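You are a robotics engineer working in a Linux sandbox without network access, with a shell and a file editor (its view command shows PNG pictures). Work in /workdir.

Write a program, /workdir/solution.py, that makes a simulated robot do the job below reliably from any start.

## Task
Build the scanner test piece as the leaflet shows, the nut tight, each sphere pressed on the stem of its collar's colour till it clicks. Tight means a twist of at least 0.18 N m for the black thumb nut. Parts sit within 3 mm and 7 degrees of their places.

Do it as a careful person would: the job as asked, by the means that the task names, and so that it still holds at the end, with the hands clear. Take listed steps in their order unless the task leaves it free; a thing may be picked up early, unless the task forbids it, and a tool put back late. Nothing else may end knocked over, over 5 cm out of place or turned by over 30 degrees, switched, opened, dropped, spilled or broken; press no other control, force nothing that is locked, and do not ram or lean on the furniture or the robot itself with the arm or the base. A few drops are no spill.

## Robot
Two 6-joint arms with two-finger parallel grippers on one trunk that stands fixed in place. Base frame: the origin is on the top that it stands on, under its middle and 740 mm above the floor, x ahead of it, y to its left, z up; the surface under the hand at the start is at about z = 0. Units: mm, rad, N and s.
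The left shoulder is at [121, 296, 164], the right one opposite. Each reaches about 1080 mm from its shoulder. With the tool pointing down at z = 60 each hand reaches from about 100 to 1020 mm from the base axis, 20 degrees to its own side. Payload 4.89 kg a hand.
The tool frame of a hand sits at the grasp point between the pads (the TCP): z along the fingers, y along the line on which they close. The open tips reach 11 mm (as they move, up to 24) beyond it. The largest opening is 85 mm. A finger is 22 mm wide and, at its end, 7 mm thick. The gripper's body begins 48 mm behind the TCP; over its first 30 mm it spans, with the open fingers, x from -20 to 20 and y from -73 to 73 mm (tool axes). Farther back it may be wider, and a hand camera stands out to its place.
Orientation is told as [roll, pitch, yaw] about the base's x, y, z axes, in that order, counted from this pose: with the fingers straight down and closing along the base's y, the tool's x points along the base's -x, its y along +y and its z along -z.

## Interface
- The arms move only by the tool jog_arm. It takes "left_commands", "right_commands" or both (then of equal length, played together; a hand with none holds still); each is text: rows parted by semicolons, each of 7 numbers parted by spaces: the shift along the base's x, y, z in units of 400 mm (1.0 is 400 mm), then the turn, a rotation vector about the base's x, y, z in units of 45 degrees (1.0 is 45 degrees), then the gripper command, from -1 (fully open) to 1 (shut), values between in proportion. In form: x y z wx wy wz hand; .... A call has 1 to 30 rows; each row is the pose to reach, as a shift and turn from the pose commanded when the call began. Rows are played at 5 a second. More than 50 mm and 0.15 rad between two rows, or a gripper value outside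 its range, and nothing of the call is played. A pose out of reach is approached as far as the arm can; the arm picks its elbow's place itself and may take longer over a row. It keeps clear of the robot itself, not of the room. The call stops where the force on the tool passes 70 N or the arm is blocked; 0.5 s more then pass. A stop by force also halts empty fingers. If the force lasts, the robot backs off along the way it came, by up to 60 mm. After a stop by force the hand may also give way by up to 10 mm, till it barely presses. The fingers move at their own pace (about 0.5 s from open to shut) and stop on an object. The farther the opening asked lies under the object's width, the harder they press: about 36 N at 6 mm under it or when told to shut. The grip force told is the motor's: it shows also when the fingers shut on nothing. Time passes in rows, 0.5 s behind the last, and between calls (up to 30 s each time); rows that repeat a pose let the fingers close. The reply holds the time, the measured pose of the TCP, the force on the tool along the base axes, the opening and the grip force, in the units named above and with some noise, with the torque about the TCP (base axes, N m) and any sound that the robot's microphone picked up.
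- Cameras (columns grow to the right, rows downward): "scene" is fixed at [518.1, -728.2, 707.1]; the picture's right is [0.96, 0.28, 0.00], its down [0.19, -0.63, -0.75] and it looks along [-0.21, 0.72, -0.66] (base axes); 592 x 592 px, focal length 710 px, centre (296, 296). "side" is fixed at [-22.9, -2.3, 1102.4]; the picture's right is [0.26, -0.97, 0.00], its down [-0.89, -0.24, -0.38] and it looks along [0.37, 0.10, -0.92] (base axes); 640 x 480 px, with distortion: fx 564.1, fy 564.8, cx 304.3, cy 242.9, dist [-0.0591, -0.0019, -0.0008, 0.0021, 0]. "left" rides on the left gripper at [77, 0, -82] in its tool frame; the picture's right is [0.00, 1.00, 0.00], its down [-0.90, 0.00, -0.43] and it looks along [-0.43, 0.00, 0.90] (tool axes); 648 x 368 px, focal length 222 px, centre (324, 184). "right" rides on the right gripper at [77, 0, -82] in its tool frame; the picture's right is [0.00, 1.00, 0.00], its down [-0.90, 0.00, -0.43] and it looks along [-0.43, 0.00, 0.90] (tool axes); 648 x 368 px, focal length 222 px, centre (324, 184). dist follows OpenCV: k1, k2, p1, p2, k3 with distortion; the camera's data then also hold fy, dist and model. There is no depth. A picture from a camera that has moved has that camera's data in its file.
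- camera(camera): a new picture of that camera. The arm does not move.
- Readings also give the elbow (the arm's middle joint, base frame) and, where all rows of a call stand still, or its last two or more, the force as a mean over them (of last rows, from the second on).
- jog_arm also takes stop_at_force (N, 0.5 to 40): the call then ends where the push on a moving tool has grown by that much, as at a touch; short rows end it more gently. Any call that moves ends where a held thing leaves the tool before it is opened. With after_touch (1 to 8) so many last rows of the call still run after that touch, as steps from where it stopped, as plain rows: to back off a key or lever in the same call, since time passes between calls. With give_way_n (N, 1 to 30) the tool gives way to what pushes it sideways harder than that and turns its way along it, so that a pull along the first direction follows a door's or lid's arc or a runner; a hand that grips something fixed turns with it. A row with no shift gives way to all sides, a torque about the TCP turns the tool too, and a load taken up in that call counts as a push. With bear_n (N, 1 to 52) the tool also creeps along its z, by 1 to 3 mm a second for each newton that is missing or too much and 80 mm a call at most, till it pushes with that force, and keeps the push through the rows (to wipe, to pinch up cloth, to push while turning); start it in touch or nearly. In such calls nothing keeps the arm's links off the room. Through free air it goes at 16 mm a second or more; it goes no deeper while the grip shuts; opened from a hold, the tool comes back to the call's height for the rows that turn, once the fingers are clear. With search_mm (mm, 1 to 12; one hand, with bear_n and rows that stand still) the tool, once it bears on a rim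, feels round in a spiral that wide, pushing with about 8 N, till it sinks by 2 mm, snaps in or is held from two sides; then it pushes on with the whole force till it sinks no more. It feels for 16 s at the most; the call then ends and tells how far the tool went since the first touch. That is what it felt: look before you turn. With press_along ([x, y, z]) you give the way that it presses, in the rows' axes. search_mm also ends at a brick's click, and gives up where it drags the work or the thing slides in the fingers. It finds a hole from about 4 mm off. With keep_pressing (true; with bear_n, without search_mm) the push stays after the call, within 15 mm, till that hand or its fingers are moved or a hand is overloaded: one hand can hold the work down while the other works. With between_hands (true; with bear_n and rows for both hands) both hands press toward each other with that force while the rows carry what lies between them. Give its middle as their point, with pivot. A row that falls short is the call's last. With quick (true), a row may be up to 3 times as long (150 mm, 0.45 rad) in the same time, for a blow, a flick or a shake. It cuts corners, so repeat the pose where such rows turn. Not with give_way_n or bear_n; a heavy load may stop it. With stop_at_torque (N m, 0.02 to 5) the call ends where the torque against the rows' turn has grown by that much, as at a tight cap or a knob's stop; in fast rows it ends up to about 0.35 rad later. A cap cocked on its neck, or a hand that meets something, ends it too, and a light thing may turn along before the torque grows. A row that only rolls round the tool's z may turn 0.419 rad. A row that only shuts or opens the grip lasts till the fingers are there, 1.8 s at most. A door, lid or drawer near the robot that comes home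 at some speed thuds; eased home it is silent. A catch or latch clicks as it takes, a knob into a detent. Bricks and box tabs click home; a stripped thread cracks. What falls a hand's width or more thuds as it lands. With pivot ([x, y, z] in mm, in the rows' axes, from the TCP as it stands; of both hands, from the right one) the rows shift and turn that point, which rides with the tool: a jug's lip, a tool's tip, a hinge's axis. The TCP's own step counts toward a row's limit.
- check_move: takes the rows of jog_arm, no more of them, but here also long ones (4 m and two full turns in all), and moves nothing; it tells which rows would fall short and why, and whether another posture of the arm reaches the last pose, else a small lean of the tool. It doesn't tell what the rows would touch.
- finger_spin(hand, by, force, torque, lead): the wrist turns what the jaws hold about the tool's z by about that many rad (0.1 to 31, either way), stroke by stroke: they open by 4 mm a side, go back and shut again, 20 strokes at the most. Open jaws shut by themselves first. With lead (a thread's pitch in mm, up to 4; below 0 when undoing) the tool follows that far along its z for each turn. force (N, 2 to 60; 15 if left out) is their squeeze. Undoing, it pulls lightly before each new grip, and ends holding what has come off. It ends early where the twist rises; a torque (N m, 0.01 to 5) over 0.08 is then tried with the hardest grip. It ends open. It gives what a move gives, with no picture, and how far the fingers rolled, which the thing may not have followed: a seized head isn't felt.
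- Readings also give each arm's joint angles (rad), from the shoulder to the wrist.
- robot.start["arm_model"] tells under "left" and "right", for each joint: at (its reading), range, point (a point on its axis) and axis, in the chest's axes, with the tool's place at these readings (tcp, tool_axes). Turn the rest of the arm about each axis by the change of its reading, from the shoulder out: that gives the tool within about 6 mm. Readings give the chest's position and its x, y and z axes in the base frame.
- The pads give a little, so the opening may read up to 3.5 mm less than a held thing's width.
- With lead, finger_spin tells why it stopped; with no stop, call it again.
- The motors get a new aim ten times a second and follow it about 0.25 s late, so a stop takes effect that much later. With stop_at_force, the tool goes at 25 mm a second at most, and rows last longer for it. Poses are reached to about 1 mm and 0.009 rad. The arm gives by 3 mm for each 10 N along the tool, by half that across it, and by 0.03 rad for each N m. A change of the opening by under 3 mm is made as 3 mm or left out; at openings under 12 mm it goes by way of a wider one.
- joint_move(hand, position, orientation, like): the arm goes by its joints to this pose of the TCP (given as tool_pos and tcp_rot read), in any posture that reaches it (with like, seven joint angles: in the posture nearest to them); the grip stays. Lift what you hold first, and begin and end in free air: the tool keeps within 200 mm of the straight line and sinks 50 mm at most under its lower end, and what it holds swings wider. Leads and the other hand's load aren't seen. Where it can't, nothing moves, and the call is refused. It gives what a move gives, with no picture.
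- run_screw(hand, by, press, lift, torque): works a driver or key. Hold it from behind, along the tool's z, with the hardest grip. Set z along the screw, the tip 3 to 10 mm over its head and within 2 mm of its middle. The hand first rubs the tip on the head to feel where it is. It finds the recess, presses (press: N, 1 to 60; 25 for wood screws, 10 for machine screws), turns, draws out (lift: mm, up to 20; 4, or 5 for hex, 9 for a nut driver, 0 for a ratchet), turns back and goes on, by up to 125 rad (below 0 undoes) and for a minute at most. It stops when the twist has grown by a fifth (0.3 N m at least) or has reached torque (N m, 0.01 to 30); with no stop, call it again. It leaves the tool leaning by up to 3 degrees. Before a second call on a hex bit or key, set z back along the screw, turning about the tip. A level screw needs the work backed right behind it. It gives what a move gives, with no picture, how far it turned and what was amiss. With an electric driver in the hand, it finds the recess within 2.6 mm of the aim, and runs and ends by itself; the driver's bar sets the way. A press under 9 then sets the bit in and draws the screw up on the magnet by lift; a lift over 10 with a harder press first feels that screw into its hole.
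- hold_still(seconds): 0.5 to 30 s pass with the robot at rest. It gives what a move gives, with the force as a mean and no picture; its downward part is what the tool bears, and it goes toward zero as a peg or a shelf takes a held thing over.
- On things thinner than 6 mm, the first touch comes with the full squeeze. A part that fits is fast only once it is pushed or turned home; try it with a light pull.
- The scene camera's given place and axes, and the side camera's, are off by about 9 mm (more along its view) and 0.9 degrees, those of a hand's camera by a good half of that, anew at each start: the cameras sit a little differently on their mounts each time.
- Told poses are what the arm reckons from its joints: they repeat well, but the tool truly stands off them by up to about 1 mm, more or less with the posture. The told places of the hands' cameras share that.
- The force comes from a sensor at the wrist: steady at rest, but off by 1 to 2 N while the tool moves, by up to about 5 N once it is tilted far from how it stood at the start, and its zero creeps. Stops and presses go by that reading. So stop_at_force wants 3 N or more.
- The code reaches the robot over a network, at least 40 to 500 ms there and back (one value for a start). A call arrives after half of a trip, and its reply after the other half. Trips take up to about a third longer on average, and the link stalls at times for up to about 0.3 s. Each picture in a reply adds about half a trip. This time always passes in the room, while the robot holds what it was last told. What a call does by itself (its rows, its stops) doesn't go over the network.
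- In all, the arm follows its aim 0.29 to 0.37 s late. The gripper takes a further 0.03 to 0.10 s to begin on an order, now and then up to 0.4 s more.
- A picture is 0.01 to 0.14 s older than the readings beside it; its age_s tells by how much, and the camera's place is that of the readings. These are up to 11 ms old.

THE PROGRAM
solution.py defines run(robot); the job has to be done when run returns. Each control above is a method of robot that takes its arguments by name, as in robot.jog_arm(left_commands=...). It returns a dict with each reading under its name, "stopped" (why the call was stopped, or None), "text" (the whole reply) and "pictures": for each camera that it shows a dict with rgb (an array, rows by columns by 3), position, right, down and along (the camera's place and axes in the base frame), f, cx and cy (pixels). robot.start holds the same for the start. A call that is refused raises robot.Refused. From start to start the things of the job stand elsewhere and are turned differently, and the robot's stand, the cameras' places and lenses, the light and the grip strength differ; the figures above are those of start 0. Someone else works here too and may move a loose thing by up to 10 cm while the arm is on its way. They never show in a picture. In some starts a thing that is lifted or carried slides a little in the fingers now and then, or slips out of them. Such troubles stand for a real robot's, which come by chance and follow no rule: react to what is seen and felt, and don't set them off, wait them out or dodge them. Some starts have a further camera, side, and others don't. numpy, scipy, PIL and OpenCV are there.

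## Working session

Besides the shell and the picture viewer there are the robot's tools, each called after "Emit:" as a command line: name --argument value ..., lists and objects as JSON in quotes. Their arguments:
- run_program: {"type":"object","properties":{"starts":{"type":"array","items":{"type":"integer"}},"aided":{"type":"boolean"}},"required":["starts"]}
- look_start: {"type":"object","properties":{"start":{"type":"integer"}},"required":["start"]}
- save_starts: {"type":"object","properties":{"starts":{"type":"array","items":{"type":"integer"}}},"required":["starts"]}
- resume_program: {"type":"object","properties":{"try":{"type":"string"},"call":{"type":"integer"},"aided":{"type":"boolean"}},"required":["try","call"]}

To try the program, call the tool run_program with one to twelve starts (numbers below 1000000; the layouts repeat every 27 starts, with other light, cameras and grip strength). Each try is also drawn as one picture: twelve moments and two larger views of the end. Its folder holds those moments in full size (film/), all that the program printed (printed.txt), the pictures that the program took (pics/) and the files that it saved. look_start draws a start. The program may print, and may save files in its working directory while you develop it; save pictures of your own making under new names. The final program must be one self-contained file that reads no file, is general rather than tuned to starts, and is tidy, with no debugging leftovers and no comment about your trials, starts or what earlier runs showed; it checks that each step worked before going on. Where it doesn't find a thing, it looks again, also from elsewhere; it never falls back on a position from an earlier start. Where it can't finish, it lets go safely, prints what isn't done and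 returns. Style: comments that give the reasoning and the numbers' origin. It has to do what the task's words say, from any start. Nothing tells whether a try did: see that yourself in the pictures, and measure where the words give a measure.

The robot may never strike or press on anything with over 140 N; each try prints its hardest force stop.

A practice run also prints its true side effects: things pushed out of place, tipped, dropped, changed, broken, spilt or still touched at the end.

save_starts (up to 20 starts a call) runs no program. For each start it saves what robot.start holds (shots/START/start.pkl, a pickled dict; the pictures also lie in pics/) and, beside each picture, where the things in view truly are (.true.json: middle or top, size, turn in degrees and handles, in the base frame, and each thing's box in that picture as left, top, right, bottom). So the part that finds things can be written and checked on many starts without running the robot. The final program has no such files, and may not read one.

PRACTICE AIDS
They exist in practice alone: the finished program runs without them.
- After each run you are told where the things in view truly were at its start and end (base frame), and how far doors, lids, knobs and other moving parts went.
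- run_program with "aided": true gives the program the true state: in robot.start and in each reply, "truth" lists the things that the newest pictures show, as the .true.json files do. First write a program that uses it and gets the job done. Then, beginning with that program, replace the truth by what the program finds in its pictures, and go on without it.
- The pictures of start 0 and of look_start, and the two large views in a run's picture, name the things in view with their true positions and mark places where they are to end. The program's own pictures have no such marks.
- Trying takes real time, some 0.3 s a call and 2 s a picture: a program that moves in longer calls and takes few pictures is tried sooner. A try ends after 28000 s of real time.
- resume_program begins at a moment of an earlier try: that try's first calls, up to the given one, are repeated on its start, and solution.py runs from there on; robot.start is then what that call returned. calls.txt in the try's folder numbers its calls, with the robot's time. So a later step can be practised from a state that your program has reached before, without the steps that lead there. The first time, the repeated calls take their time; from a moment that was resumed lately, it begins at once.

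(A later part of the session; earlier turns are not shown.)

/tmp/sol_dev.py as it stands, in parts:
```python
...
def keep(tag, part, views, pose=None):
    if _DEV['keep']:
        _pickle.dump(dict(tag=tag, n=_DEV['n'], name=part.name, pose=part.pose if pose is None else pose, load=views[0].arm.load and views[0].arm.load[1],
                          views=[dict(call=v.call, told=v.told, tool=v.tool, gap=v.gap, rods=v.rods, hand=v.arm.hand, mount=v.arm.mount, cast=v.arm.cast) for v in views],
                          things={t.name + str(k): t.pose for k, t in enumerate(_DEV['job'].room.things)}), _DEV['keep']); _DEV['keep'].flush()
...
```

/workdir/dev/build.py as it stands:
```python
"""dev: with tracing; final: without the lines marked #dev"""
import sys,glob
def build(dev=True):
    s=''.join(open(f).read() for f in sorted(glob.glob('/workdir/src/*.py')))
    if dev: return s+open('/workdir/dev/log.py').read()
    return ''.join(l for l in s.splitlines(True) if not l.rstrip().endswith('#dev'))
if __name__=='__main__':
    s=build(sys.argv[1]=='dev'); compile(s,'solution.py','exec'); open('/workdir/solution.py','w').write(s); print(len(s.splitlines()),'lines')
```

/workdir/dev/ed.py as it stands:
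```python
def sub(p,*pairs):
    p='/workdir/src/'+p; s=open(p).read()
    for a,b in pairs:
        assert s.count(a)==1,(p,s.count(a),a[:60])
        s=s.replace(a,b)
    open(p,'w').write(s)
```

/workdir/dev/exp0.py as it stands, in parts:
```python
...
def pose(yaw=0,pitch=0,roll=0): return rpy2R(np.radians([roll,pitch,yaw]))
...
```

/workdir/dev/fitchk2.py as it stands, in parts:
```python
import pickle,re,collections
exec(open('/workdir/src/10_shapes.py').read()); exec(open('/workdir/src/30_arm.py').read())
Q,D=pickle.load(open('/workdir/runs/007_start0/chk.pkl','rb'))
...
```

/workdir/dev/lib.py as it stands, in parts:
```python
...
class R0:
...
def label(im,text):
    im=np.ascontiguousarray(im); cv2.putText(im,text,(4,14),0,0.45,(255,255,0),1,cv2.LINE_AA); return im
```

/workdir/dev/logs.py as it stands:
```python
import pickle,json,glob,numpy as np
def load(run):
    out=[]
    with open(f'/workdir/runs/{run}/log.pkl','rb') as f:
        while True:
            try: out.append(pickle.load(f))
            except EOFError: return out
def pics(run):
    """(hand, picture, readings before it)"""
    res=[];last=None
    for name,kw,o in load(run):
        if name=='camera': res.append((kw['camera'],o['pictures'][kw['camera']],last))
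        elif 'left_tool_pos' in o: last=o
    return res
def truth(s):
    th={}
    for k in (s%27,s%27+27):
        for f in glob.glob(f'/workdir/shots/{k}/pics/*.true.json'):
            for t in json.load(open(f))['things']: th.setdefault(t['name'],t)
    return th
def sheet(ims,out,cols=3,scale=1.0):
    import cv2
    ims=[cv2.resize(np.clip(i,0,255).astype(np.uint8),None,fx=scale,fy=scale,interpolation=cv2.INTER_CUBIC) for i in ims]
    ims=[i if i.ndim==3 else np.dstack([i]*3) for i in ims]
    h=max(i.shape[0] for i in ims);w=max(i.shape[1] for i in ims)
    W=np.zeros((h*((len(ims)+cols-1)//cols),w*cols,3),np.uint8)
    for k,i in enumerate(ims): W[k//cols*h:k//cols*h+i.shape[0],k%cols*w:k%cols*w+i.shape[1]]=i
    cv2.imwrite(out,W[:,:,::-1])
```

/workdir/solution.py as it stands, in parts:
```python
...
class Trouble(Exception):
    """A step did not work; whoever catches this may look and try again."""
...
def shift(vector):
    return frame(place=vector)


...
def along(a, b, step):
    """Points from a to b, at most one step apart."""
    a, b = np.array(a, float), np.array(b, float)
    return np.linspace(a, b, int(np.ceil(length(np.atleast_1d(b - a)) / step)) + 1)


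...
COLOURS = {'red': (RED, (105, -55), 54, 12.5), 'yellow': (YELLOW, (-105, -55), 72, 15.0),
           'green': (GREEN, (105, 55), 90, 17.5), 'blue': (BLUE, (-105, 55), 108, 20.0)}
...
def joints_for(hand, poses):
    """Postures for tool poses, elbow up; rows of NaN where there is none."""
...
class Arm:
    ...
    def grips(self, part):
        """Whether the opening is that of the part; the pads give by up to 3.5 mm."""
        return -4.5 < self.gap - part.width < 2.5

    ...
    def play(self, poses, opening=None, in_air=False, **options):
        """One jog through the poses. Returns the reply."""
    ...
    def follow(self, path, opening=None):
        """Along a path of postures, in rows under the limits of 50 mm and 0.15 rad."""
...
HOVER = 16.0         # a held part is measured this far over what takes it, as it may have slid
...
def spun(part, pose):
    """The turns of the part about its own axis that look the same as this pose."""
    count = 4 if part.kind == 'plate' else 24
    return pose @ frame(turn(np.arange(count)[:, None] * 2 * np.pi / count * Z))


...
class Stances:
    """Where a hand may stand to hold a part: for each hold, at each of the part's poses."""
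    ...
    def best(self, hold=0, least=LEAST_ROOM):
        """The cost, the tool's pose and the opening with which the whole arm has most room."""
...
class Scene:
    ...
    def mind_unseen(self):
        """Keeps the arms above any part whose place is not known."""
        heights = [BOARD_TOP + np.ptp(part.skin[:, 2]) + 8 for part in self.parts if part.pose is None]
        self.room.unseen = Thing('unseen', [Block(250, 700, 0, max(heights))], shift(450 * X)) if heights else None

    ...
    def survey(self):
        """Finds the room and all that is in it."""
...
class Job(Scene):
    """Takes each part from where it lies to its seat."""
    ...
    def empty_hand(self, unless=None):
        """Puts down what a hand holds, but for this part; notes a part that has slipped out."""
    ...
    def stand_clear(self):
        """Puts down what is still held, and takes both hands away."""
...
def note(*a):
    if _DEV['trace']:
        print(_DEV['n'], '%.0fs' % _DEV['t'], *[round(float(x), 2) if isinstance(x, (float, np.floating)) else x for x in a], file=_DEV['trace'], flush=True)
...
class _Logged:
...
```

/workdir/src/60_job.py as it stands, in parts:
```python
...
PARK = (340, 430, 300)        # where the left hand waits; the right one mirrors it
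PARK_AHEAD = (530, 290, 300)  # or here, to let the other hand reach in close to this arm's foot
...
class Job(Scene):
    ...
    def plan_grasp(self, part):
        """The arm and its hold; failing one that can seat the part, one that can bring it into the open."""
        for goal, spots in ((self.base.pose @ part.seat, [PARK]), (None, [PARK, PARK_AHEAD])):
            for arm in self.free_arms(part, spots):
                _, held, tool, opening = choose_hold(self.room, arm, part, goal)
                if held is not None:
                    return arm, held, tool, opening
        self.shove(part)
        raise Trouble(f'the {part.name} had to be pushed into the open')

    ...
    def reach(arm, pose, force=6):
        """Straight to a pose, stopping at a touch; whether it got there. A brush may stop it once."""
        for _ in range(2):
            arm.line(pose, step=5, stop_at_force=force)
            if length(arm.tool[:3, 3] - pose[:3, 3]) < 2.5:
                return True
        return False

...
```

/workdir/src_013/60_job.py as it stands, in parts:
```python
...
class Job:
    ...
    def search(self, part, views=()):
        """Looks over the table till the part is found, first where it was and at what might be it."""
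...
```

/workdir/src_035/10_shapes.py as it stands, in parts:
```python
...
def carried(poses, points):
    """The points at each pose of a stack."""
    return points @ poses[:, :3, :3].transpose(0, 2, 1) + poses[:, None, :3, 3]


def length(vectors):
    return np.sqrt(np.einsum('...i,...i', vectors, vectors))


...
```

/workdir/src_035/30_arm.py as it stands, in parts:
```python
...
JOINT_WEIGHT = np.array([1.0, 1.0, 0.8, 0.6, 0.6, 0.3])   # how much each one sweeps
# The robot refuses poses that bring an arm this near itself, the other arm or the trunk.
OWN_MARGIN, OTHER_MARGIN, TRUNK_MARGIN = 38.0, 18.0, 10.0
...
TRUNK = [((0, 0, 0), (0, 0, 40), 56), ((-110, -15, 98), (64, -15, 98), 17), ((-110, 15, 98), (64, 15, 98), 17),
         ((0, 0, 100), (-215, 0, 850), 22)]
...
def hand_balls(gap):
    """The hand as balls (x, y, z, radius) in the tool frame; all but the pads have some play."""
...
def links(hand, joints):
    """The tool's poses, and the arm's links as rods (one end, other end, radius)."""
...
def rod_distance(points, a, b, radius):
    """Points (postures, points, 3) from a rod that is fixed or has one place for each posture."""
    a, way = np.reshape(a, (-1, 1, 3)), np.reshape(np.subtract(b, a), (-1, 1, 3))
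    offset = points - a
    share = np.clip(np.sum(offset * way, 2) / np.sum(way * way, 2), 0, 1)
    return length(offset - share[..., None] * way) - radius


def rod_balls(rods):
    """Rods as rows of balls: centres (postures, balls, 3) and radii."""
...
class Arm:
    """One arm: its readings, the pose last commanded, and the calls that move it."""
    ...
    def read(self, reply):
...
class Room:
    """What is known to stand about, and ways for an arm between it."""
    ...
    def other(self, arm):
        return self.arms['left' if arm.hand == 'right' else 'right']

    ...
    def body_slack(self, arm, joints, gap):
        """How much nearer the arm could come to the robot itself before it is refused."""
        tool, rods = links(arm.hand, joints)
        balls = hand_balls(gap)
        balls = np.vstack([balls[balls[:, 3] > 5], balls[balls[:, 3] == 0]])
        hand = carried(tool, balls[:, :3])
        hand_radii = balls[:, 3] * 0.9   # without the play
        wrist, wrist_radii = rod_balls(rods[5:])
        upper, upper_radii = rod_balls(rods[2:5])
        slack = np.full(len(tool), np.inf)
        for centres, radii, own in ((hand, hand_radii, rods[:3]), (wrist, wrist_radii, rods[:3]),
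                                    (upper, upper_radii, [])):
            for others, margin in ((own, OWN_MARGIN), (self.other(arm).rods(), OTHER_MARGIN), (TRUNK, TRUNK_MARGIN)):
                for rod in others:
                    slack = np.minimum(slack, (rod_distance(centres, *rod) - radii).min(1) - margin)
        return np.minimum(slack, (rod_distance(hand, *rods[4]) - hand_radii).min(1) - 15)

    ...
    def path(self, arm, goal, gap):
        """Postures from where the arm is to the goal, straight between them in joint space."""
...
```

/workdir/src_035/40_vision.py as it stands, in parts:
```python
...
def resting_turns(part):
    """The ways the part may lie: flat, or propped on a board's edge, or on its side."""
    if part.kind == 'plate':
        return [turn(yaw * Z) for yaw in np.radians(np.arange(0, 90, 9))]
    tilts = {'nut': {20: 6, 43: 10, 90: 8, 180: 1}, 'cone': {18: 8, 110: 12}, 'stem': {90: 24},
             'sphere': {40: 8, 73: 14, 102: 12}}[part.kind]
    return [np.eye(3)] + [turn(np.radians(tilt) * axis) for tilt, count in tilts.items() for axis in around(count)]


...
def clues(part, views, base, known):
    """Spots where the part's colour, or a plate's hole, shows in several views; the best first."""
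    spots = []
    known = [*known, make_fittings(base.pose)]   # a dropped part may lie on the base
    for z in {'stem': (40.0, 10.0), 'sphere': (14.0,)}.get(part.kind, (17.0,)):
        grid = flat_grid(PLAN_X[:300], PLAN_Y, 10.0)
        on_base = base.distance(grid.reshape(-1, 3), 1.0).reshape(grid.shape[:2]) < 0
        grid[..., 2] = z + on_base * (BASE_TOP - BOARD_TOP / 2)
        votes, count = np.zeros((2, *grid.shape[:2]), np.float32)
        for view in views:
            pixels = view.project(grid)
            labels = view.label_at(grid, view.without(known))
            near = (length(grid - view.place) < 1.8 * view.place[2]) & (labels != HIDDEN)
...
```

```bash
cd /workdir && n=$(grep -n "hold blue sphere" runs/035_start148/trace.txt | head -1 | cut -d: -f1); sed -n "$((n-1)),+62p" runs/035_start148/trace.txt | cut -c1-200
```

```text
319 800s inspect blue sphere 0.66 [146.  513.6  19.1] tilt 62.9 [0.28 0.33 0.41]
319 800s hold blue sphere left True inf False
320 808s hold blue sphere right True 6.26 pitch -0 across 0.0 depth 10.0 open 54 lean 63
323 816s pregrasp blue sphere 0.33 [-0.13 -0.69 -0.76] 1.76
325 820s shut 54.4 [12.61 -5.49  6.87] [0.2 0.8 0.6]
328 825s TROUBLE the fingers missed the blue sphere
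334 838s inspect blue sphere 0.66 [146.  513.8  19. ] tilt 63.5 [0.08 0.85 0.65]
334 838s hold blue sphere left True inf False
335 846s hold blue sphere right True 7.06 pitch -0 across -5.0 depth 14.0 open 54 lean 64
338 856s pregrasp blue sphere 0.35 [-0.21 -1.   -0.88] 1.7
340 860s shut 54.4 [19.23 -9.04 10.86] [ 0.3  0.8 -0.8]
343 865s TROUBLE the fingers missed the blue sphere
349 880s inspect blue sphere 0.65 [146.  513.7  18.7] tilt 63.8 [0.21 0.96 0.6 ]
349 880s hold blue sphere left True inf False
350 887s hold blue sphere right True 7.3 pitch -0 across -5.0 depth 6.5 open 54 lean 64
353 896s pregrasp blue sphere 0.33 [-0.29 -0.79 -0.72] 0.9
355 900s shut 54.4 [ 7.41 -3.41  4.84] [0.5 0.3 0.2]
358 905s TROUBLE the fingers missed the blue sphere
364 919s inspect blue sphere 0.66 [146.  513.6  18.8] tilt 63.5 [0.27 0.67 0.88]
364 919s hold blue sphere left True inf False
365 926s hold blue sphere right True 8.32 pitch -0 across -5.0 depth 5.0 open 54 lean 63
368 938s pregrasp blue sphere 0.35 [-0.1  -0.56 -0.44] 2.32
370 942s shut 54.4 [10.4  -4.67  5.86] [ 0.5 -1.5 -0.3]
373 946s TROUBLE the fingers missed the blue sphere
379 960s inspect blue sphere 0.65 [146.  513.6  18.8] tilt 62.6 [0.11 0.5  0.42]
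379 960s hold blue sphere left True inf False
380 967s hold blue sphere right True 9.24 pitch -0 across 0.0 depth 10.0 open 54 lean 63
383 978s pregrasp blue sphere 0.35 [-0.38 -0.85 -0.92] 1.61
385 982s shut 54.4 [11.75 -4.91  7.39] [ 0.4 -0.2  1.4]
388 987s TROUBLE the fingers missed the blue sphere
394 1000s inspect blue sphere 0.65 [145.6 513.6  18.7] tilt 63.5 [0.06 0.88 0.7 ]
394 1000s hold blue sphere left True inf False
395 1007s hold blue sphere right True 10.06 pitch -0 across -5.0 depth 14.0 open 54 lean 64
398 1019s pregrasp blue sphere 0.35 [ 0.16 -0.85 -1.  ] 0.48
400 1023s shut 54.4 [18.06 -8.73 10.5 ] [-0.1 -0.1  0.3]
403 1028s TROUBLE the fingers missed the blue sphere
409 1041s inspect blue sphere 0.65 [145.9 513.6  19. ] tilt 63.8 [0.1  0.88 1.23]
409 1041s hold blue sphere left True inf False
410 1048s hold blue sphere right True 9.23 pitch -0 across 3.0 depth 5.0 open 54 lean 64
412 1059s TROUBLE the right arm was held up: it fell short
418 1074s inspect blue sphere 0.65 [146.1 513.9  19. ] tilt 64.7 [ 0.19  0.24 -0.02]
418 1074s hold blue sphere left True inf False
419 1080s hold blue sphere right True 10.34 pitch -0 across -5.0 depth 6.5 open 54 lean 65
422 1091s pregrasp blue sphere 0.32 [-0.21 -0.76 -0.38] 0.35
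424 1095s shut 54.4 [ 6.99 -3.69  3.98] [ 0.1 -0.2  1.4]
427 1100s TROUBLE the fingers missed the blue sphere
433 1114s inspect blue sphere 0.65 [146.6 514.5  19.9] tilt 65.3 [0.72 1.44 1.35]
433 1114s hold blue sphere left True 9.06 pitch 45 across -7.0 depth 3.5 open 47 lean 38
435 1119s pregrasp blue sphere 0.63 [-0.44 -0.55 -0.65] 3.61
437 1122s shows blue sphere 0.54 [-0.14 -0.15 -0.25]
438 1125s shut 40.0 [ 0.38 -0.15  0.04] [0.2 0.  0.8]
441 1132s in hand blue sphere 0.55 [-1.5  -0.05 -1.33] [-1.28 -0.11  1.29] [0.55 0.53]
441 1132s base_in [0 1 2 4] [ 0.15 -0.37  1.15] [-0.   -0.03 -0.11] 0.14
441 1132s stem True 0.61 [-0.29  0.61 -0.01]
443 1136s lower 5 [-0.29 -0.67  1.14] [-0.6 -0.8  1.8]
444 1139s heard: snap
444 1139s press 16 [219.7  54.2 159. ] [-1.5  1.  -0.3] 1
448 1144s set blue sphere 1 0.47 [-0.54  0.22  1.  ] 0.88
451 1152s base_in [1 2 3 4 5 6 7 8] [-1.34  0.87 -0.01] [-0.    0.01 -0.14] 0.14
453 1156s base_in [0 1 2 3 4 5 6 7 8] [ 0.06 -0.05  0.08] [-0.02  0.02  0.21] 0.13
455 1159s base_in [0 1 2 3 4 5 6 7 8] [0.26 0.36 0.14] [-0.    0.   -0.07] 0.09
455 1159s set thumb nut 3 0.48 [-0.17  0.07 -0.  ] 1.82
455 1159s set cone 3 0.73 [ 0.11 -0.19  0.14] 0.3
```

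```bash
cd /workdir/dev && grep -n "inspect blue sphere\|pregrasp blue\|TROUBLE" ../runs/035_start154/trace.txt | cut -c1-170 | sed -n 1,50p; python3 - <<'E'
from lib import *
L=load('035_start154')
idx=[k for k in range(329,348) if L[k][0]=='camera']
ims=[label(L[k][2]['pictures'][L[k][1]['camera']]['rgb'].copy(),str(k)) for k in idx][:9]
while len(ims)%3: ims.append(0*ims[0])
cv2.imwrite('/workdir/v/a.png',np.vstack([np.hstack(ims[i:i+3]) for i in range(0,len(ims),3)])[...,::-1])
E
```

```text
39:72 152s TROUBLE the medium step plate cannot be set in as it is held
82:154 446s TROUBLE the right arm was held up: stopped in row 7 (right hand): the held thing left the tool; the commanded pose is now the measured one
123:240 589s pregrasp blue stem 0.53 [ 0.06 -0.11 -0.  ] 0.22
169:322 739s inspect blue sphere 0.26 [334.2 204.7  32.1] tilt 0.8 [-1.59 -2.01 -0.64]
171:326 746s inspect blue sphere 0.52 [334.3 204.7  32.6] tilt 0.4 [0.11 0.03 0.47]
173:329 752s pregrasp blue sphere 0.39 [ 0.05 -0.2  -0.16] 0.98
177:334 759s TROUBLE the left arm was held up: stopped in row 1 (left hand): the held thing left the tool; the commanded pose is now the measured one
179:340 768s inspect blue sphere 0.04 [410.9 207.5  31.2] tilt 37.9 [19.16 25.63  0.47]
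230:432 1233s TROUBLE the blue sphere was not found
234:442 1252s inspect blue sphere 0.24 [404.3 253.2  34.7] tilt 117.0 [-4.72 12.07 15.96]
293:531 1584s pregrasp blue sphere 0.08 [-0.05 -0.25  0.26] 0.4
294:531 1584s TROUBLE the blue sphere is no longer where it was
295:535 1591s inspect blue sphere 0.17 [408.5 208.2  33.8] tilt 113.1 [  4.16 -44.95  -0.93]
357:624 1916s TROUBLE the blue sphere was not found
359:631 1928s inspect blue sphere 0.09 [426.7 214.6  22.2] tilt 0.8 [-1.63 28.77 -0.23]
361:635 1939s inspect blue sphere 0.22 [424.8 222.8  33. ] tilt 114.1 [ 31.74 -30.07  -0.04]
434:724 2385s TROUBLE the blue sphere was not found
489:820 2740s TROUBLE the blue sphere was not found
544:913 3025s TROUBLE the blue sphere was not found
548:923 3047s inspect blue sphere 0.18 [425.8 219.   30.9] tilt 118.4 [ 35.1  -32.67   0.47]
611:995 3373s TROUBLE the blue sphere was not found
613:1003 3391s inspect blue sphere 0.11 [347.1 189.   22.1] tilt 40.5 [ -4.37 -10.65   4.95]
615:1007 3400s inspect blue sphere 0.2 [419.2 251.3  17.5] tilt 64.7 [-36.99  10.07 -13.6 ]
660:1094 3866s TROUBLE the blue sphere was not found
720:1186 4219s TROUBLE the blue sphere was not found
770:1274 4609s TROUBLE the blue sphere was not found
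829:1359 4953s TROUBLE the blue sphere was not found
896:1451 5292s TROUBLE the blue sphere was not found
961:1538 5599s TROUBLE the blue sphere was not found
997:1594 5796s inspect blue sphere 0.19 [402.1 256.2  32.1] tilt 114.5 [-6.7  12.77 14.13]
1013:1628 6036s TROUBLE the blue sphere was not found
```

View /workdir/v/a.png

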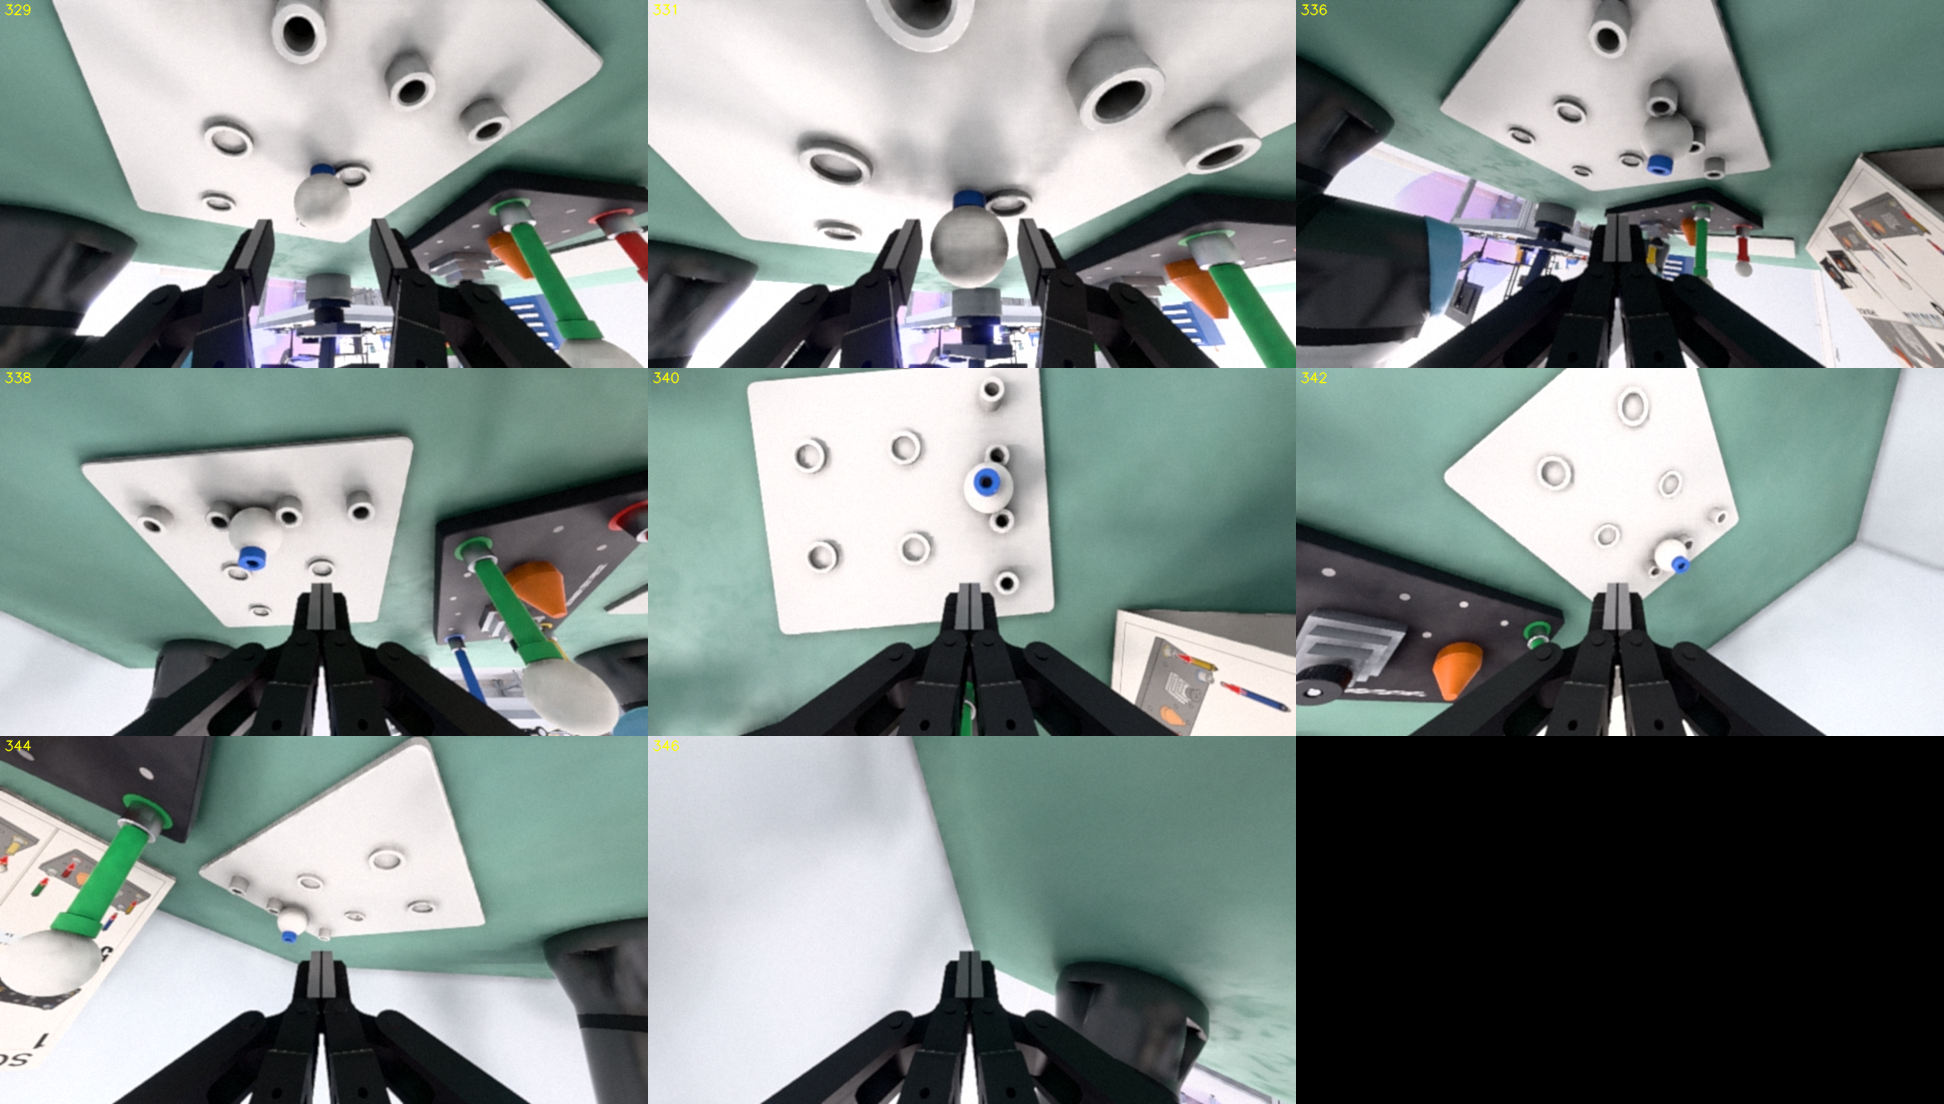

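```bash
cd /workdir/dev && python3 - <<'E'
from lib import *
L=load('035_start148')
arms={h:Arm(R0(L[0][2]),h) for h in ('left','right')}
room=Room(arms)
for k,(name,kw,o) in enumerate(L):
    if 'left_tool_pos' in o:
        for a in arms.values(): a.read(o)
    if k in (322,324,325,339,340,354,355,369,370,384,385,399,400,412,423,424):
        a=arms['right']
        t=o['text']; 
        if k in (324,412): print(t[:900])
        tool,rods=links('right',a.joints)
        balls=hand_balls(a.gap); balls=np.vstack([balls[balls[:,3]>5],balls[balls[:,3]==0]])
        hand=carried(tool,balls[:,:3]); res=[]
        for nm,(c,r) in dict(hand=(hand,balls[:,3]*.9),wrist=rod_balls(rods[5:]),upper=rod_balls(rods[2:5])).items():
            d=[(rod_distance(c,*rod)-r).min() for rod in arms['left'].rods()]
            t_=[(rod_distance(c,*rod)-r).min() for rod in TRUNK]
            res.append(f'{nm} other#{np.argmin(d)} {min(d):.1f} trunk#{np.argmin(t_)} {min(t_):.1f}')
        print(k,a.tool[:3,3],a.joints,room.body_slack(a,a.joints[None],a.gap),res,o['stopped'])
E
```

```text
322 [195.4 489.6  46.4] [1.03 1.23 0.69 1.77 0.48 1.33] [31.56] ['hand other#0 49.6 trunk#2 397.8', 'wrist other#11 78.4 trunk#2 342.5', 'upper other#11 153.2 trunk#3 94.8'] None
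time_s: 819.4
left_tool_pos: [339.8, 430.3, 300.0]
left_tcp_rot: [0.002, 0.002, 0.0]
left_contact_force: [0.0, 0.4, -0.1]
left_wrist_torque: [-0.07, 0.02, 0.03]
left_finger_gap: 49.2
left_grip_force: 0.1
left_joint angles: [-0.532, -0.613, 0.0, 2.105, 1.492, 1.574, -0.531]
left_elbow: [-146.9, 289.8, 511.9]
right_tool_pos: [171.6, 500.6, 32.1]
right_tcp_rot: [0.154, 1.112, -0.307]
right_contact_force: [-0.6, 0.0, 0.3]
right_wrist_torque: [0.06, -0.06, 0.03]
right_finger_gap: 54.4
right_grip_force: 0.1
right_joint angles: [1.061, 1.253, 0.0, 0.714, 1.902, 0.454, 1.422]
right_elbow: [250.9, -64.0, 296.1]
right hand out of reach, approached as far as the arm can: row 8 (row 8: the arm would meet the robot's body; short by 6.0 mm and 0.0 rad)
right joints allow a turn about the tool's z of: [0.0, -2.269]
chest position: [-0.0, -0.1, 164.1]
chest axes: [[1.0, 0.0, 0.0], [0.0, 1.0, 0.0], [0.0,
324 [171.6 500.6  32.1] [1.06 1.25 0.71 1.9  0.45 1.42] [16.89] ['hand other#0 34.9 trunk#2 398.9', 'wrist other#1 73.7 trunk#2 327.2', 'upper other#2 154.7 trunk#3 84.6'] None
325 [171.6 500.6  32.3] [1.06 1.25 0.71 1.9  0.45 1.42] [16.89] ['hand other#0 34.9 trunk#2 398.9', 'wrist other#1 73.7 trunk#2 327.2', 'upper other#2 154.7 trunk#3 84.6'] None
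339 [173.4 500.2  38.7] [1.06 1.25 0.71 1.89 0.45 1.68] [17.41] ['hand other#0 35.4 trunk#2 399.0', 'wrist other#1 74.4 trunk#2 328.6', 'upper other#11 154.6 trunk#3 85.8'] None
340 [173.4 500.2  38.7] [1.06 1.25 0.71 1.89 0.45 1.68] [17.22] ['hand other#0 35.2 trunk#2 398.9', 'wrist other#1 74.4 trunk#2 328.6', 'upper other#11 154.6 trunk#3 85.8'] None
354 [166.3 500.6  35.6] [1.07 1.24 0.74 1.94 0.45 1.19] [13.64] ['hand other#0 31.6 trunk#0 397.3', 'wrist other#1 67.8 trunk#2 322.4', 'upper other#2 153.5 trunk#3 83.9'] None
355 [166.4 500.6  35.6] [1.07 1.24 0.74 1.94 0.45 1.19] [13.64] ['hand other#0 31.6 trunk#0 397.3', 'wrist other#1 67.8 trunk#2 322.4', 'upper other#2 153.5 trunk#3 83.9'] None
369 [172.7 501.9  37.2] [1.06 1.25 0.72 1.91 0.44 1.95] [18.14] ['hand other#0 36.1 trunk#2 403.9', 'wrist other#1 74.3 trunk#2 327.6', 'upper other#2 154.8 trunk#3 85.4'] None
370 [172.7 501.9  37.3] [1.06 1.25 0.72 1.91 0.44 1.95] [18.14] ['hand other#0 36.1 trunk#2 403.9', 'wrist other#1 74.3 trunk#2 327.6', 'upper other#2 154.8 trunk#3 85.4'] None
384 [170.3 501.2  32.6] [1.06 1.25 0.71 1.89 0.47 1.42] [15.43] ['hand other#0 33.4 trunk#2 398.9', 'wrist other#1 71.3 trunk#2 327.4', 'upper other#11 153.7 trunk#3 83.4'] None
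385 [170.4 501.1  32.7] [1.06 1.25 0.71 1.89 0.47 1.42] [15.43] ['hand other#0 33.4 trunk#2 398.9', 'wrist other#1 71.3 trunk#2 327.4', 'upper other#11 153.7 trunk#3 83.4'] None
399 [172.2 500.8  38. ] [1.06 1.25 0.69 1.85 0.46 1.66] [16.74] ['hand other#0 34.7 trunk#2 400.0', 'wrist other#1 74.8 trunk#2 331.7', 'upper other#11 150.7 trunk#3 84.6'] None
400 [172.3 500.8  38.1] [1.06 1.25 0.69 1.85 0.46 1.66] [16.74] ['hand other#0 34.7 trunk#2 400.0', 'wrist other#1 74.8 trunk#2 331.7', 'upper other#11 150.7 trunk#3 84.6'] None
time_s: 1058.6
left_tool_pos: [340.0, 430.4, 300.1]
left_tcp_rot: [-0.002, 0.0, -0.002]
left_contact_force: [0.0, 0.4, 0.0]
left_wrist_torque: [-0.04, 0.02, 0.0]
left_finger_gap: 49.2
left_grip_force: 0.1
left_joint angles: [-0.536, -0.613, 0.0, 2.107, 1.492, 1.571, -0.538]
left_elbow: [-147.0, 289.2, 512.1]
right_tool_pos: [214.7, 288.5, 97.8]
right_tcp_rot: [-0.325, 0.861, -0.656]
right_contact_force: [-0.8, 0.8, -0.7]
right_wrist_torque: [0.02, 0.02, 0.09]
right_finger_gap: 54.4
right_grip_force: 0.1
right_joint angles: [0.918, 0.766, 0.0, 1.272, 1.566, 0.768, 1.218]
right_elbow: [233.9, -182.0, 469.9]
right hand out of reach, approached as far as the arm can: row 3 (row 3: the arm would meet the other arm; short by 29.0 mm and 0.035 rad)
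right joints allow a turn about the tool's z of: [0.0, -0.524]
chest position: [-0.0, -0.1, 164.1]
chest axes: [[1.0, 0.0001, 0.0], [-0.0001, 1.0, 0
412 [214.7 288.5  97.8] [0.92 0.77 1.27 1.57 0.77 1.22] [-1.94] ['hand other#1 16.1 trunk#2 244.6', 'wrist other#11 87.5 trunk#2 315.9', 'upper other#3 223.3 trunk#3 156.1'] None
423 [166.1 500.3  35.3] [1.06 1.24 0.76 1.98 0.43 1.2 ] [13.28] ['hand other#0 31.3 trunk#0 396.3', 'wrist other#1 67.8 trunk#2 318.8', 'upper other#2 154.4 trunk#3 84.5'] None
424 [166.2 500.3  35.2] [1.06 1.24 0.76 1.98 0.43 1.2 ] [12.77] ['hand other#0 30.8 trunk#0 395.8', 'wrist other#1 67.7 trunk#2 318.4', 'upper other#2 154.4 trunk#3 84.5'] None
```

```bash
cd /workdir/dev && python3 - <<'E'
from ed import sub
sub('40_vision.py',
("'sphere': {40: 8, 73: 14, 102: 12}}","'sphere': {40: 8, 73: 14, 102: 12, 140: 8, 180: 1}}"),
('''    """The ways the part may lie: flat, or propped on a board's edge, or on its side."""''','''    """The ways the part may lie: flat, propped on a board's edge, on its side, or on its head."""'''),
("'sphere': (14.0,)}","'sphere': (14.0, part.width + 8)}"))
sub('30_arm.py',
('''        slack = np.full(len(tool), np.inf)
        for centres, radii, own in ((hand, hand_radii, rods[:3]), (wrist, wrist_radii, rods[:3]),
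                                    (upper, upper_radii, [])):
            for others, margin in ((own, OWN_MARGIN), (self.other(arm).rods(), OTHER_MARGIN), (TRUNK, TRUNK_MARGIN)):
''','''        slack, (other_foot, *other) = np.full(len(tool), np.inf), self.other(arm).rods()
        for centres, radii, own in ((hand, hand_radii, rods[:3]), (wrist, wrist_radii, rods[:3]),
                                    (upper, upper_radii, [])):
            for others, margin in ((own + [other_foot], OWN_MARGIN), (other, OTHER_MARGIN), (TRUNK, TRUNK_MARGIN)):
'''),
("# The robot refuses poses that bring an arm this near itself, the other arm or the trunk.","# The robot refuses poses that bring an arm this near itself or either foot, the other arm, or the trunk."))
sub('60_job.py',
('''        for goal, spots in ((self.base.pose @ part.seat, [PARK]), (None, [PARK, PARK_AHEAD])):
''','''        stages = [(self.base.pose @ part.seat, [PARK]), (None, [PARK, PARK_AHEAD])]
        in_vain = sum(length(tool[:3, 3] - part.place) < 40 for tool in part.shunned)
        for goal, spots in stages[1:] if in_vain % 4 == 3 else stages:   # every fourth try takes the easiest hold
'''))
E
cat > meet.py <<'E'
from lib import *
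import os,re
for f in [f for p in sys.argv[1:] for f in sorted(glob.glob(f'/workdir/runs/{p}*/keep.pkl'))]:
    run=os.path.basename(os.path.dirname(f))
    L=load(run); arms={h:Arm(R0(L[0][2]),h) for h in ('left','right')}; room=Room(arms)
    for k,(name,kw,o) in enumerate(L):
        if 'left_tool_pos' in o and name!='camera':
            m=re.search(r'(left|right) hand out of reach.*',o.get('text',''))
            if m:
                for a in arms.values(): a.read(o)
                a=arms[m[1]]
                print(run,k,a.hand,a.tool[:3,3],room.body_slack(a,a.joints[None],a.gap),re.findall(r'\((row.*?)(?:;|\))',m[0])[:1])
E
timeout 550 python3 meet.py 035 031 | head -40
```

```text
035_start148 324 right [171.6 500.6  32.1] [-3.11] ["row 8: the arm would meet the robot's body"]
035_start148 325 right [171.6 500.6  32.3] [-3.11] ["row 1: the arm would meet the robot's body"]
035_start148 339 right [173.4 500.2  38.7] [-2.59] ["row 6: the arm would meet the robot's body"]
035_start148 340 right [173.4 500.2  38.7] [-2.78] ["row 1: the arm would meet the robot's body"]
035_start148 354 right [166.3 500.6  35.6] [-6.36] ["row 9: the arm would meet the robot's body"]
035_start148 355 right [166.4 500.6  35.6] [-6.36] ["row 1: the arm would meet the robot's body"]
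035_start148 369 right [172.7 501.9  37.2] [-1.86] ["row 8: the arm would meet the robot's body"]
035_start148 370 right [172.7 501.9  37.3] [-1.86] ["row 1: the arm would meet the robot's body"]
035_start148 384 right [170.3 501.2  32.6] [-4.57] ["row 8: the arm would meet the robot's body"]
035_start148 385 right [170.4 501.1  32.7] [-4.57] ["row 1: the arm would meet the robot's body"]
035_start148 399 right [172.2 500.8  38. ] [-3.26] ["row 6: the arm would meet the robot's body"]
035_start148 400 right [172.3 500.8  38.1] [-3.26] ["row 1: the arm would meet the robot's body"]
035_start148 412 right [214.7 288.5  97.8] [-1.94] ['row 3: the arm would meet the other arm']
035_start148 423 right [166.1 500.3  35.3] [-6.72] ["row 8: the arm would meet the robot's body"]
035_start148 424 right [166.2 500.3  35.2] [-7.23] ["row 1: the arm would meet the robot's body"]
035_start154 780 left [-64.5 163.2 123.7] [18.63] ["row 20: the arm would meet the robot's body"]
035_start154 781 left [-65.8 163.4 123.8] [17.58] ["row 2: the arm would meet the robot's body"]
035_start154 1513 left [169.9 573.3 151. ] [12.68] ["row 1: the arm would meet the robot's body"]
035_start154 1514 left [168.1 574.4 152.3] [5.67] ["row 15: the arm would meet the robot's body"]
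```

```bash
cd /workdir && cat > dev/lastball.py <<'E'

# ---- development only: all but the last part are taken as done
def run(robot):
    robot = _Logged(robot)
    job = Job(robot)
    job.recognise = lambda *a, **k: None
    job.inspect = lambda *a, **k: None
    job.survey()
    del job.recognise, job.inspect
    for part in job.parts[:-1]:
        part.pose, part.seated, part.fast = job.base.pose @ part.seat, True, True
    job.mind_unseen()
    try:
        job.build(); print('built')
    finally:
        job.stand_clear()
E
python3 dev/build.py dev && cat dev/lastball.py >> solution.py
```

```text
2084 lines
```

Emit:
resume_program --try "035_start154" --call 340

```text
start 154: the program ran to its end; ended at 951 s after 90 calls; force stops 0; side effects: none; picture: runs/036_start154/film.png
truly, at the start (base frame, mm): test piece base middle [305.0, -35.0, 35.0], turned 19.0 degrees; red stem middle [388.0, 199.0, 35.0], turned -10.0 degrees; yellow stem middle [412.0, 315.0, 44.0], turned -85.0 degrees; green stem middle [425.0, 153.0, 53.0], turned -85.0 degrees; blue stem middle [416.0, 261.0, 62.0], turned -85.0 degrees; large step plate middle [260.0, -278.0, 13.0], turned -61.0 degrees; medium step plate middle [486.0, -447.0, 11.0], turned 1.0 degrees; small step plate middle [238.0, -390.0, 13.0], turned 34.0 degrees; gauge cone middle [452.0, -293.0, 30.0], turned -63.0 degrees; red collar sphere middle [267.0, 321.0, 20.0], turned 87.0 degrees; yellow collar sphere middle [289.0, 274.0, 22.0], turned 123.0 degrees; green collar sphere middle [335.0, 330.0, 24.0], turned -100.0 degrees; blue collar sphere middle [335.0, 205.0, 32.0], turned -140.0 degrees; black thumb nut middle [343.0, -258.0, 17.0], turned 136.0 degrees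; test piece leaflet middle [621.0, -91.0, 133.0], turned -92.0 degrees; gauge parts board middle [368.0, -329.0, 4.0], turned -89.0 degrees
truly, at the end (base frame, mm): test piece base middle [305.0, -36.0, 35.0], turned 19.0 degrees; red stem middle [422.0, -53.0, 50.0], turned -37.0 degrees; yellow stem middle [224.0, -122.0, 59.0], turned -156.0 degrees; green stem middle [386.0, 51.0, 68.0], turned -88.0 degrees; blue stem middle [187.0, -18.0, 77.0], turned -140.0 degrees; large step plate middle [272.0, -47.0, 28.0], turned 19.0 degrees; medium step plate middle [272.0, -47.0, 38.0], turned 109.0 degrees; small step plate middle [272.0, -47.0, 48.0], turned -70.0 degrees; gauge cone middle [350.0, -20.0, 45.0], turned 17.0 degrees; red collar sphere middle [422.0, -53.0, 86.0], turned 76.0 degrees; yellow collar sphere middle [224.0, -122.0, 107.0], turned 46.0 degrees; green collar sphere middle [386.0, 51.0, 127.0], turned 87.0 degrees; blue collar sphere middle [187.0, -18.0, 148.0], turned -15.0 degrees; black thumb nut middle [272.0, -47.0, 61.0], turned 143.0 degrees; gauge parts board middle [368.0, -329.0, 4.0], turned -89.0 degrees; sphere parts board middle [333.0, 227.0, 12.0], turned -85.0 degrees
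Once more: the blue sphere cannot be set in as it is held.
built
```

```bash
cd /workdir && cat dev/drops.py; cat dev/log.py; grep -h "left the tool" runs/0{24,25,27,28,31,32,33,35}*/trace.txt 2>/dev/null | grep -c STOPPED; grep -h "slipped" runs/0{25,27,28,31,32,33,35}*/printed.txt | sort | uniq -c
```

```text
# ---- fault injection, development only: parts fall on the way
_D = set()
_hover = Job.hover
def hover(s, arm):
    part = arm.load[0]
    if part.name in ('thumb nut', 'cone', 'yellow stem', 'red sphere', 'green sphere') and part.name not in _D:
        _D.add(part.name)
        rise = part.entry + HOVER
        _, tool, _ = Stances(s.room, arm, part, spun(part, s.base.pose @ part.seat), arm.load[1], rise).best()
        path = s.room.path(arm, joints_for(arm.hand, shift(rise * Z) @ tool)[0], arm.gap)
        share = np.random.default_rng(int(abs(s.base.pose[0, 3])) + len(_D)).choice([0.05, 0.3, 0.6])
        arm.follow([path[0], path[0] + share * (path[1] - path[0])])
        note('TEST drop', part.name, share, arm.tool[:3, 3])
        arm.play([arm.aim] * 5, part.width + 25); arm.play([arm.aim] * 4, 0)
        raise Trouble('TEST drop')
    return _hover(s, arm)
Job.hover = hover


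# ---- development only
import pickle as _pickle, time as _time
np.set_printoptions(precision=2, suppress=True, linewidth=200)
_DEV = {'n': 0, 't': 0.0, 'trace': None, 'keep': None}
def note(*a):
    if _DEV['trace']:
        print(_DEV['n'], '%.0fs' % _DEV['t'], *[round(float(x), 2) if isinstance(x, (float, np.floating)) else x for x in a], file=_DEV['trace'], flush=True)
def where(p): return f'{p.place.round(1)} tilt {np.degrees(tilt_of(p.pose)):.1f}'
def describe(part, held, tool, opening):
    g = apply(held, part.grip_point)
    return f'pitch {np.degrees(np.arctan2(-held[0, 2], -held[2, 2])):.0f} across {g[0]:.1f} depth {tip_reach(part.width) - g[2]:.1f} open {opening:.0f} lean {np.degrees(angle(tool[:3, 2], -Z)):.0f}'
def keep(tag, part, views, pose=None):
    if _DEV['keep']:
        _pickle.dump(dict(tag=tag, n=_DEV['n'], name=part.name, pose=part.pose if pose is None else pose, load=views[0].arm.load and views[0].arm.load[1],
                          views=[dict(call=v.call, told=v.told, tool=v.tool, gap=v.gap, rods=v.rods, hand=v.arm.hand, mount=v.arm.mount, cast=v.arm.cast) for v in views],
                          things={t.name + str(k): t.pose for k, t in enumerate(_DEV['job'].room.things)}), _DEV['keep']); _DEV['keep'].flush()
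_view_init, _job_init = View.__init__, Job.__init__
def _vi(s, *a): s.call = _DEV['n']; _view_init(s, *a)
def _ji(s, *a): _DEV['job'] = s; _job_init(s, *a)
View.__init__, Job.__init__ = _vi, _ji
class _Logged:
    def __init__(s, robot):
        s._r = robot; s.start = robot.start; s.Refused = robot.Refused; s.f = None
        if not getattr(type(robot), 'offline', False):
            s.f = open('log.pkl', 'wb'); _DEV['trace'] = open('trace.txt', 'w'); _DEV['keep'] = open('keep.pkl', 'wb'); s.put('start', {}, robot.start)
    def put(s, name, kw, o):
        if s.f:
            o = {k: (v if k != 'pictures' else {h: dict(x) for h, x in v.items() if h in ('left', 'right')}) for k, v in o.items()}
            _pickle.dump((name, kw, o), s.f); s.f.flush()
    def __getattr__(s, name):
        def call(**kw):
            o = getattr(s._r, name)(**kw); _DEV['n'] += 1; _DEV['t'] = o.get('time_s', _DEV['t']); s.put(name, kw, o)
            if o.get('stopped') and 'as much as was asked' not in o['stopped']: note('STOPPED', o['stopped'][:150])
            for line in o.get('text', '').splitlines():
                if line.startswith('heard'): note(line)
            return o
        return call
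13
      1 The blue sphere slipped out of the fingers.
      2 The cone slipped out of the fingers.
      2 The green sphere slipped out of the fingers.
      1 The large step plate slipped out of the fingers.
      4 The medium step plate slipped out of the fingers.
      1 The red sphere slipped out of the fingers.
      2 The small step plate slipped out of the fingers.
      1 The thumb nut slipped out of the fingers.
```

```bash
cd /workdir && cat > dev/drops2.py <<'E'

# ---- fault injection, development only: every part falls once on its way
_D, _N = set(), collections.Counter()
_NAMES = {'thumb nut': 'black thumb nut', 'cone': 'gauge cone', **{f'{c} sphere': f'{c} collar sphere' for c in COLOURS}}
_hover = Job.hover
def _truth(s, part):
    for camera in ('scene', 'left', 'right'):
        for t in s.robot.camera(camera=camera).get('truth', []):
            if t.get('name') == _NAMES.get(part.name, part.name):
                return t.get('centre') or t.get('middle'), t.get('tilt')
def hover(s, arm):
    part = arm.load[0]
    if part.name not in _D and arm.grips(part):
        rise = part.entry + HOVER
        _, tool, _ = Stances(s.room, arm, part, spun(part, s.base.pose @ part.seat), arm.load[1], rise).best()
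        if tool is None: return _hover(s, arm)
        _D.add(part.name)
        path = s.room.path(arm, joints_for(arm.hand, shift(rise * Z) @ tool)[0], arm.gap)
        rng = np.random.default_rng(int(abs(s.base.pose[0, 3]) * 100) + len(_D))
        share = rng.choice([0.02, 0.08, 0.15, 0.3, 0.45, 0.6, 0.75, 0.9])
        q = np.vstack([along(a, b, 0.01) for a, b in zip(path, path[1:])])
        k = max(int(share * len(q)), 1)
        arm.follow([*q[:k:12], q[k]])
        ahead = links(arm.hand, q[[min(k + j, len(q) - 1) for j in (2, 4, 6, 6, 6)]])[0]
        at = arm.tool[:3, 3].copy()
        arm.play(list(ahead), part.width + 25); arm.play([shift(25 * Z) @ arm.aim] * 4); arm.play([arm.aim] * 4, 0)
        s.robot.hold_still(seconds=3)
        note('TEST drop', part.name, share, at, _truth(s, part))
        raise Trouble('TEST drop')
    return _hover(s, arm)
Job.hover = hover
_work = Job.work_on
def work_on(s, part):
    _N[part] += 1
    if _N[part] > 9 or _N[part.name] > 1:
        note('TEST GIVEN UP', part.name, _truth(s, part)); print('GIVEN UP', part.name)
        s.empty_hand()
        gone = [p for p in s.parts if p is part or (part.kind == 'plate' and p.kind in ('plate', 'nut') and not p.done)
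                or (part.kind == 'stem' and p.kind == 'sphere' and p.colour == part.colour)]
        s.parts = [p for p in s.parts if p not in gone]
        return
    try: _work(s, part)
    except Trouble as t:
        _N[part.name] += 'not found' in str(t)
        raise
Job.work_on = work_on
def print(*a, _p=print):
    if not re.search('TEST drop|slipped out', str(a[0])): _p(*a)
E
python3 dev/build.py dev && cat dev/drops2.py >> solution.py
```

```text
2084 lines
```

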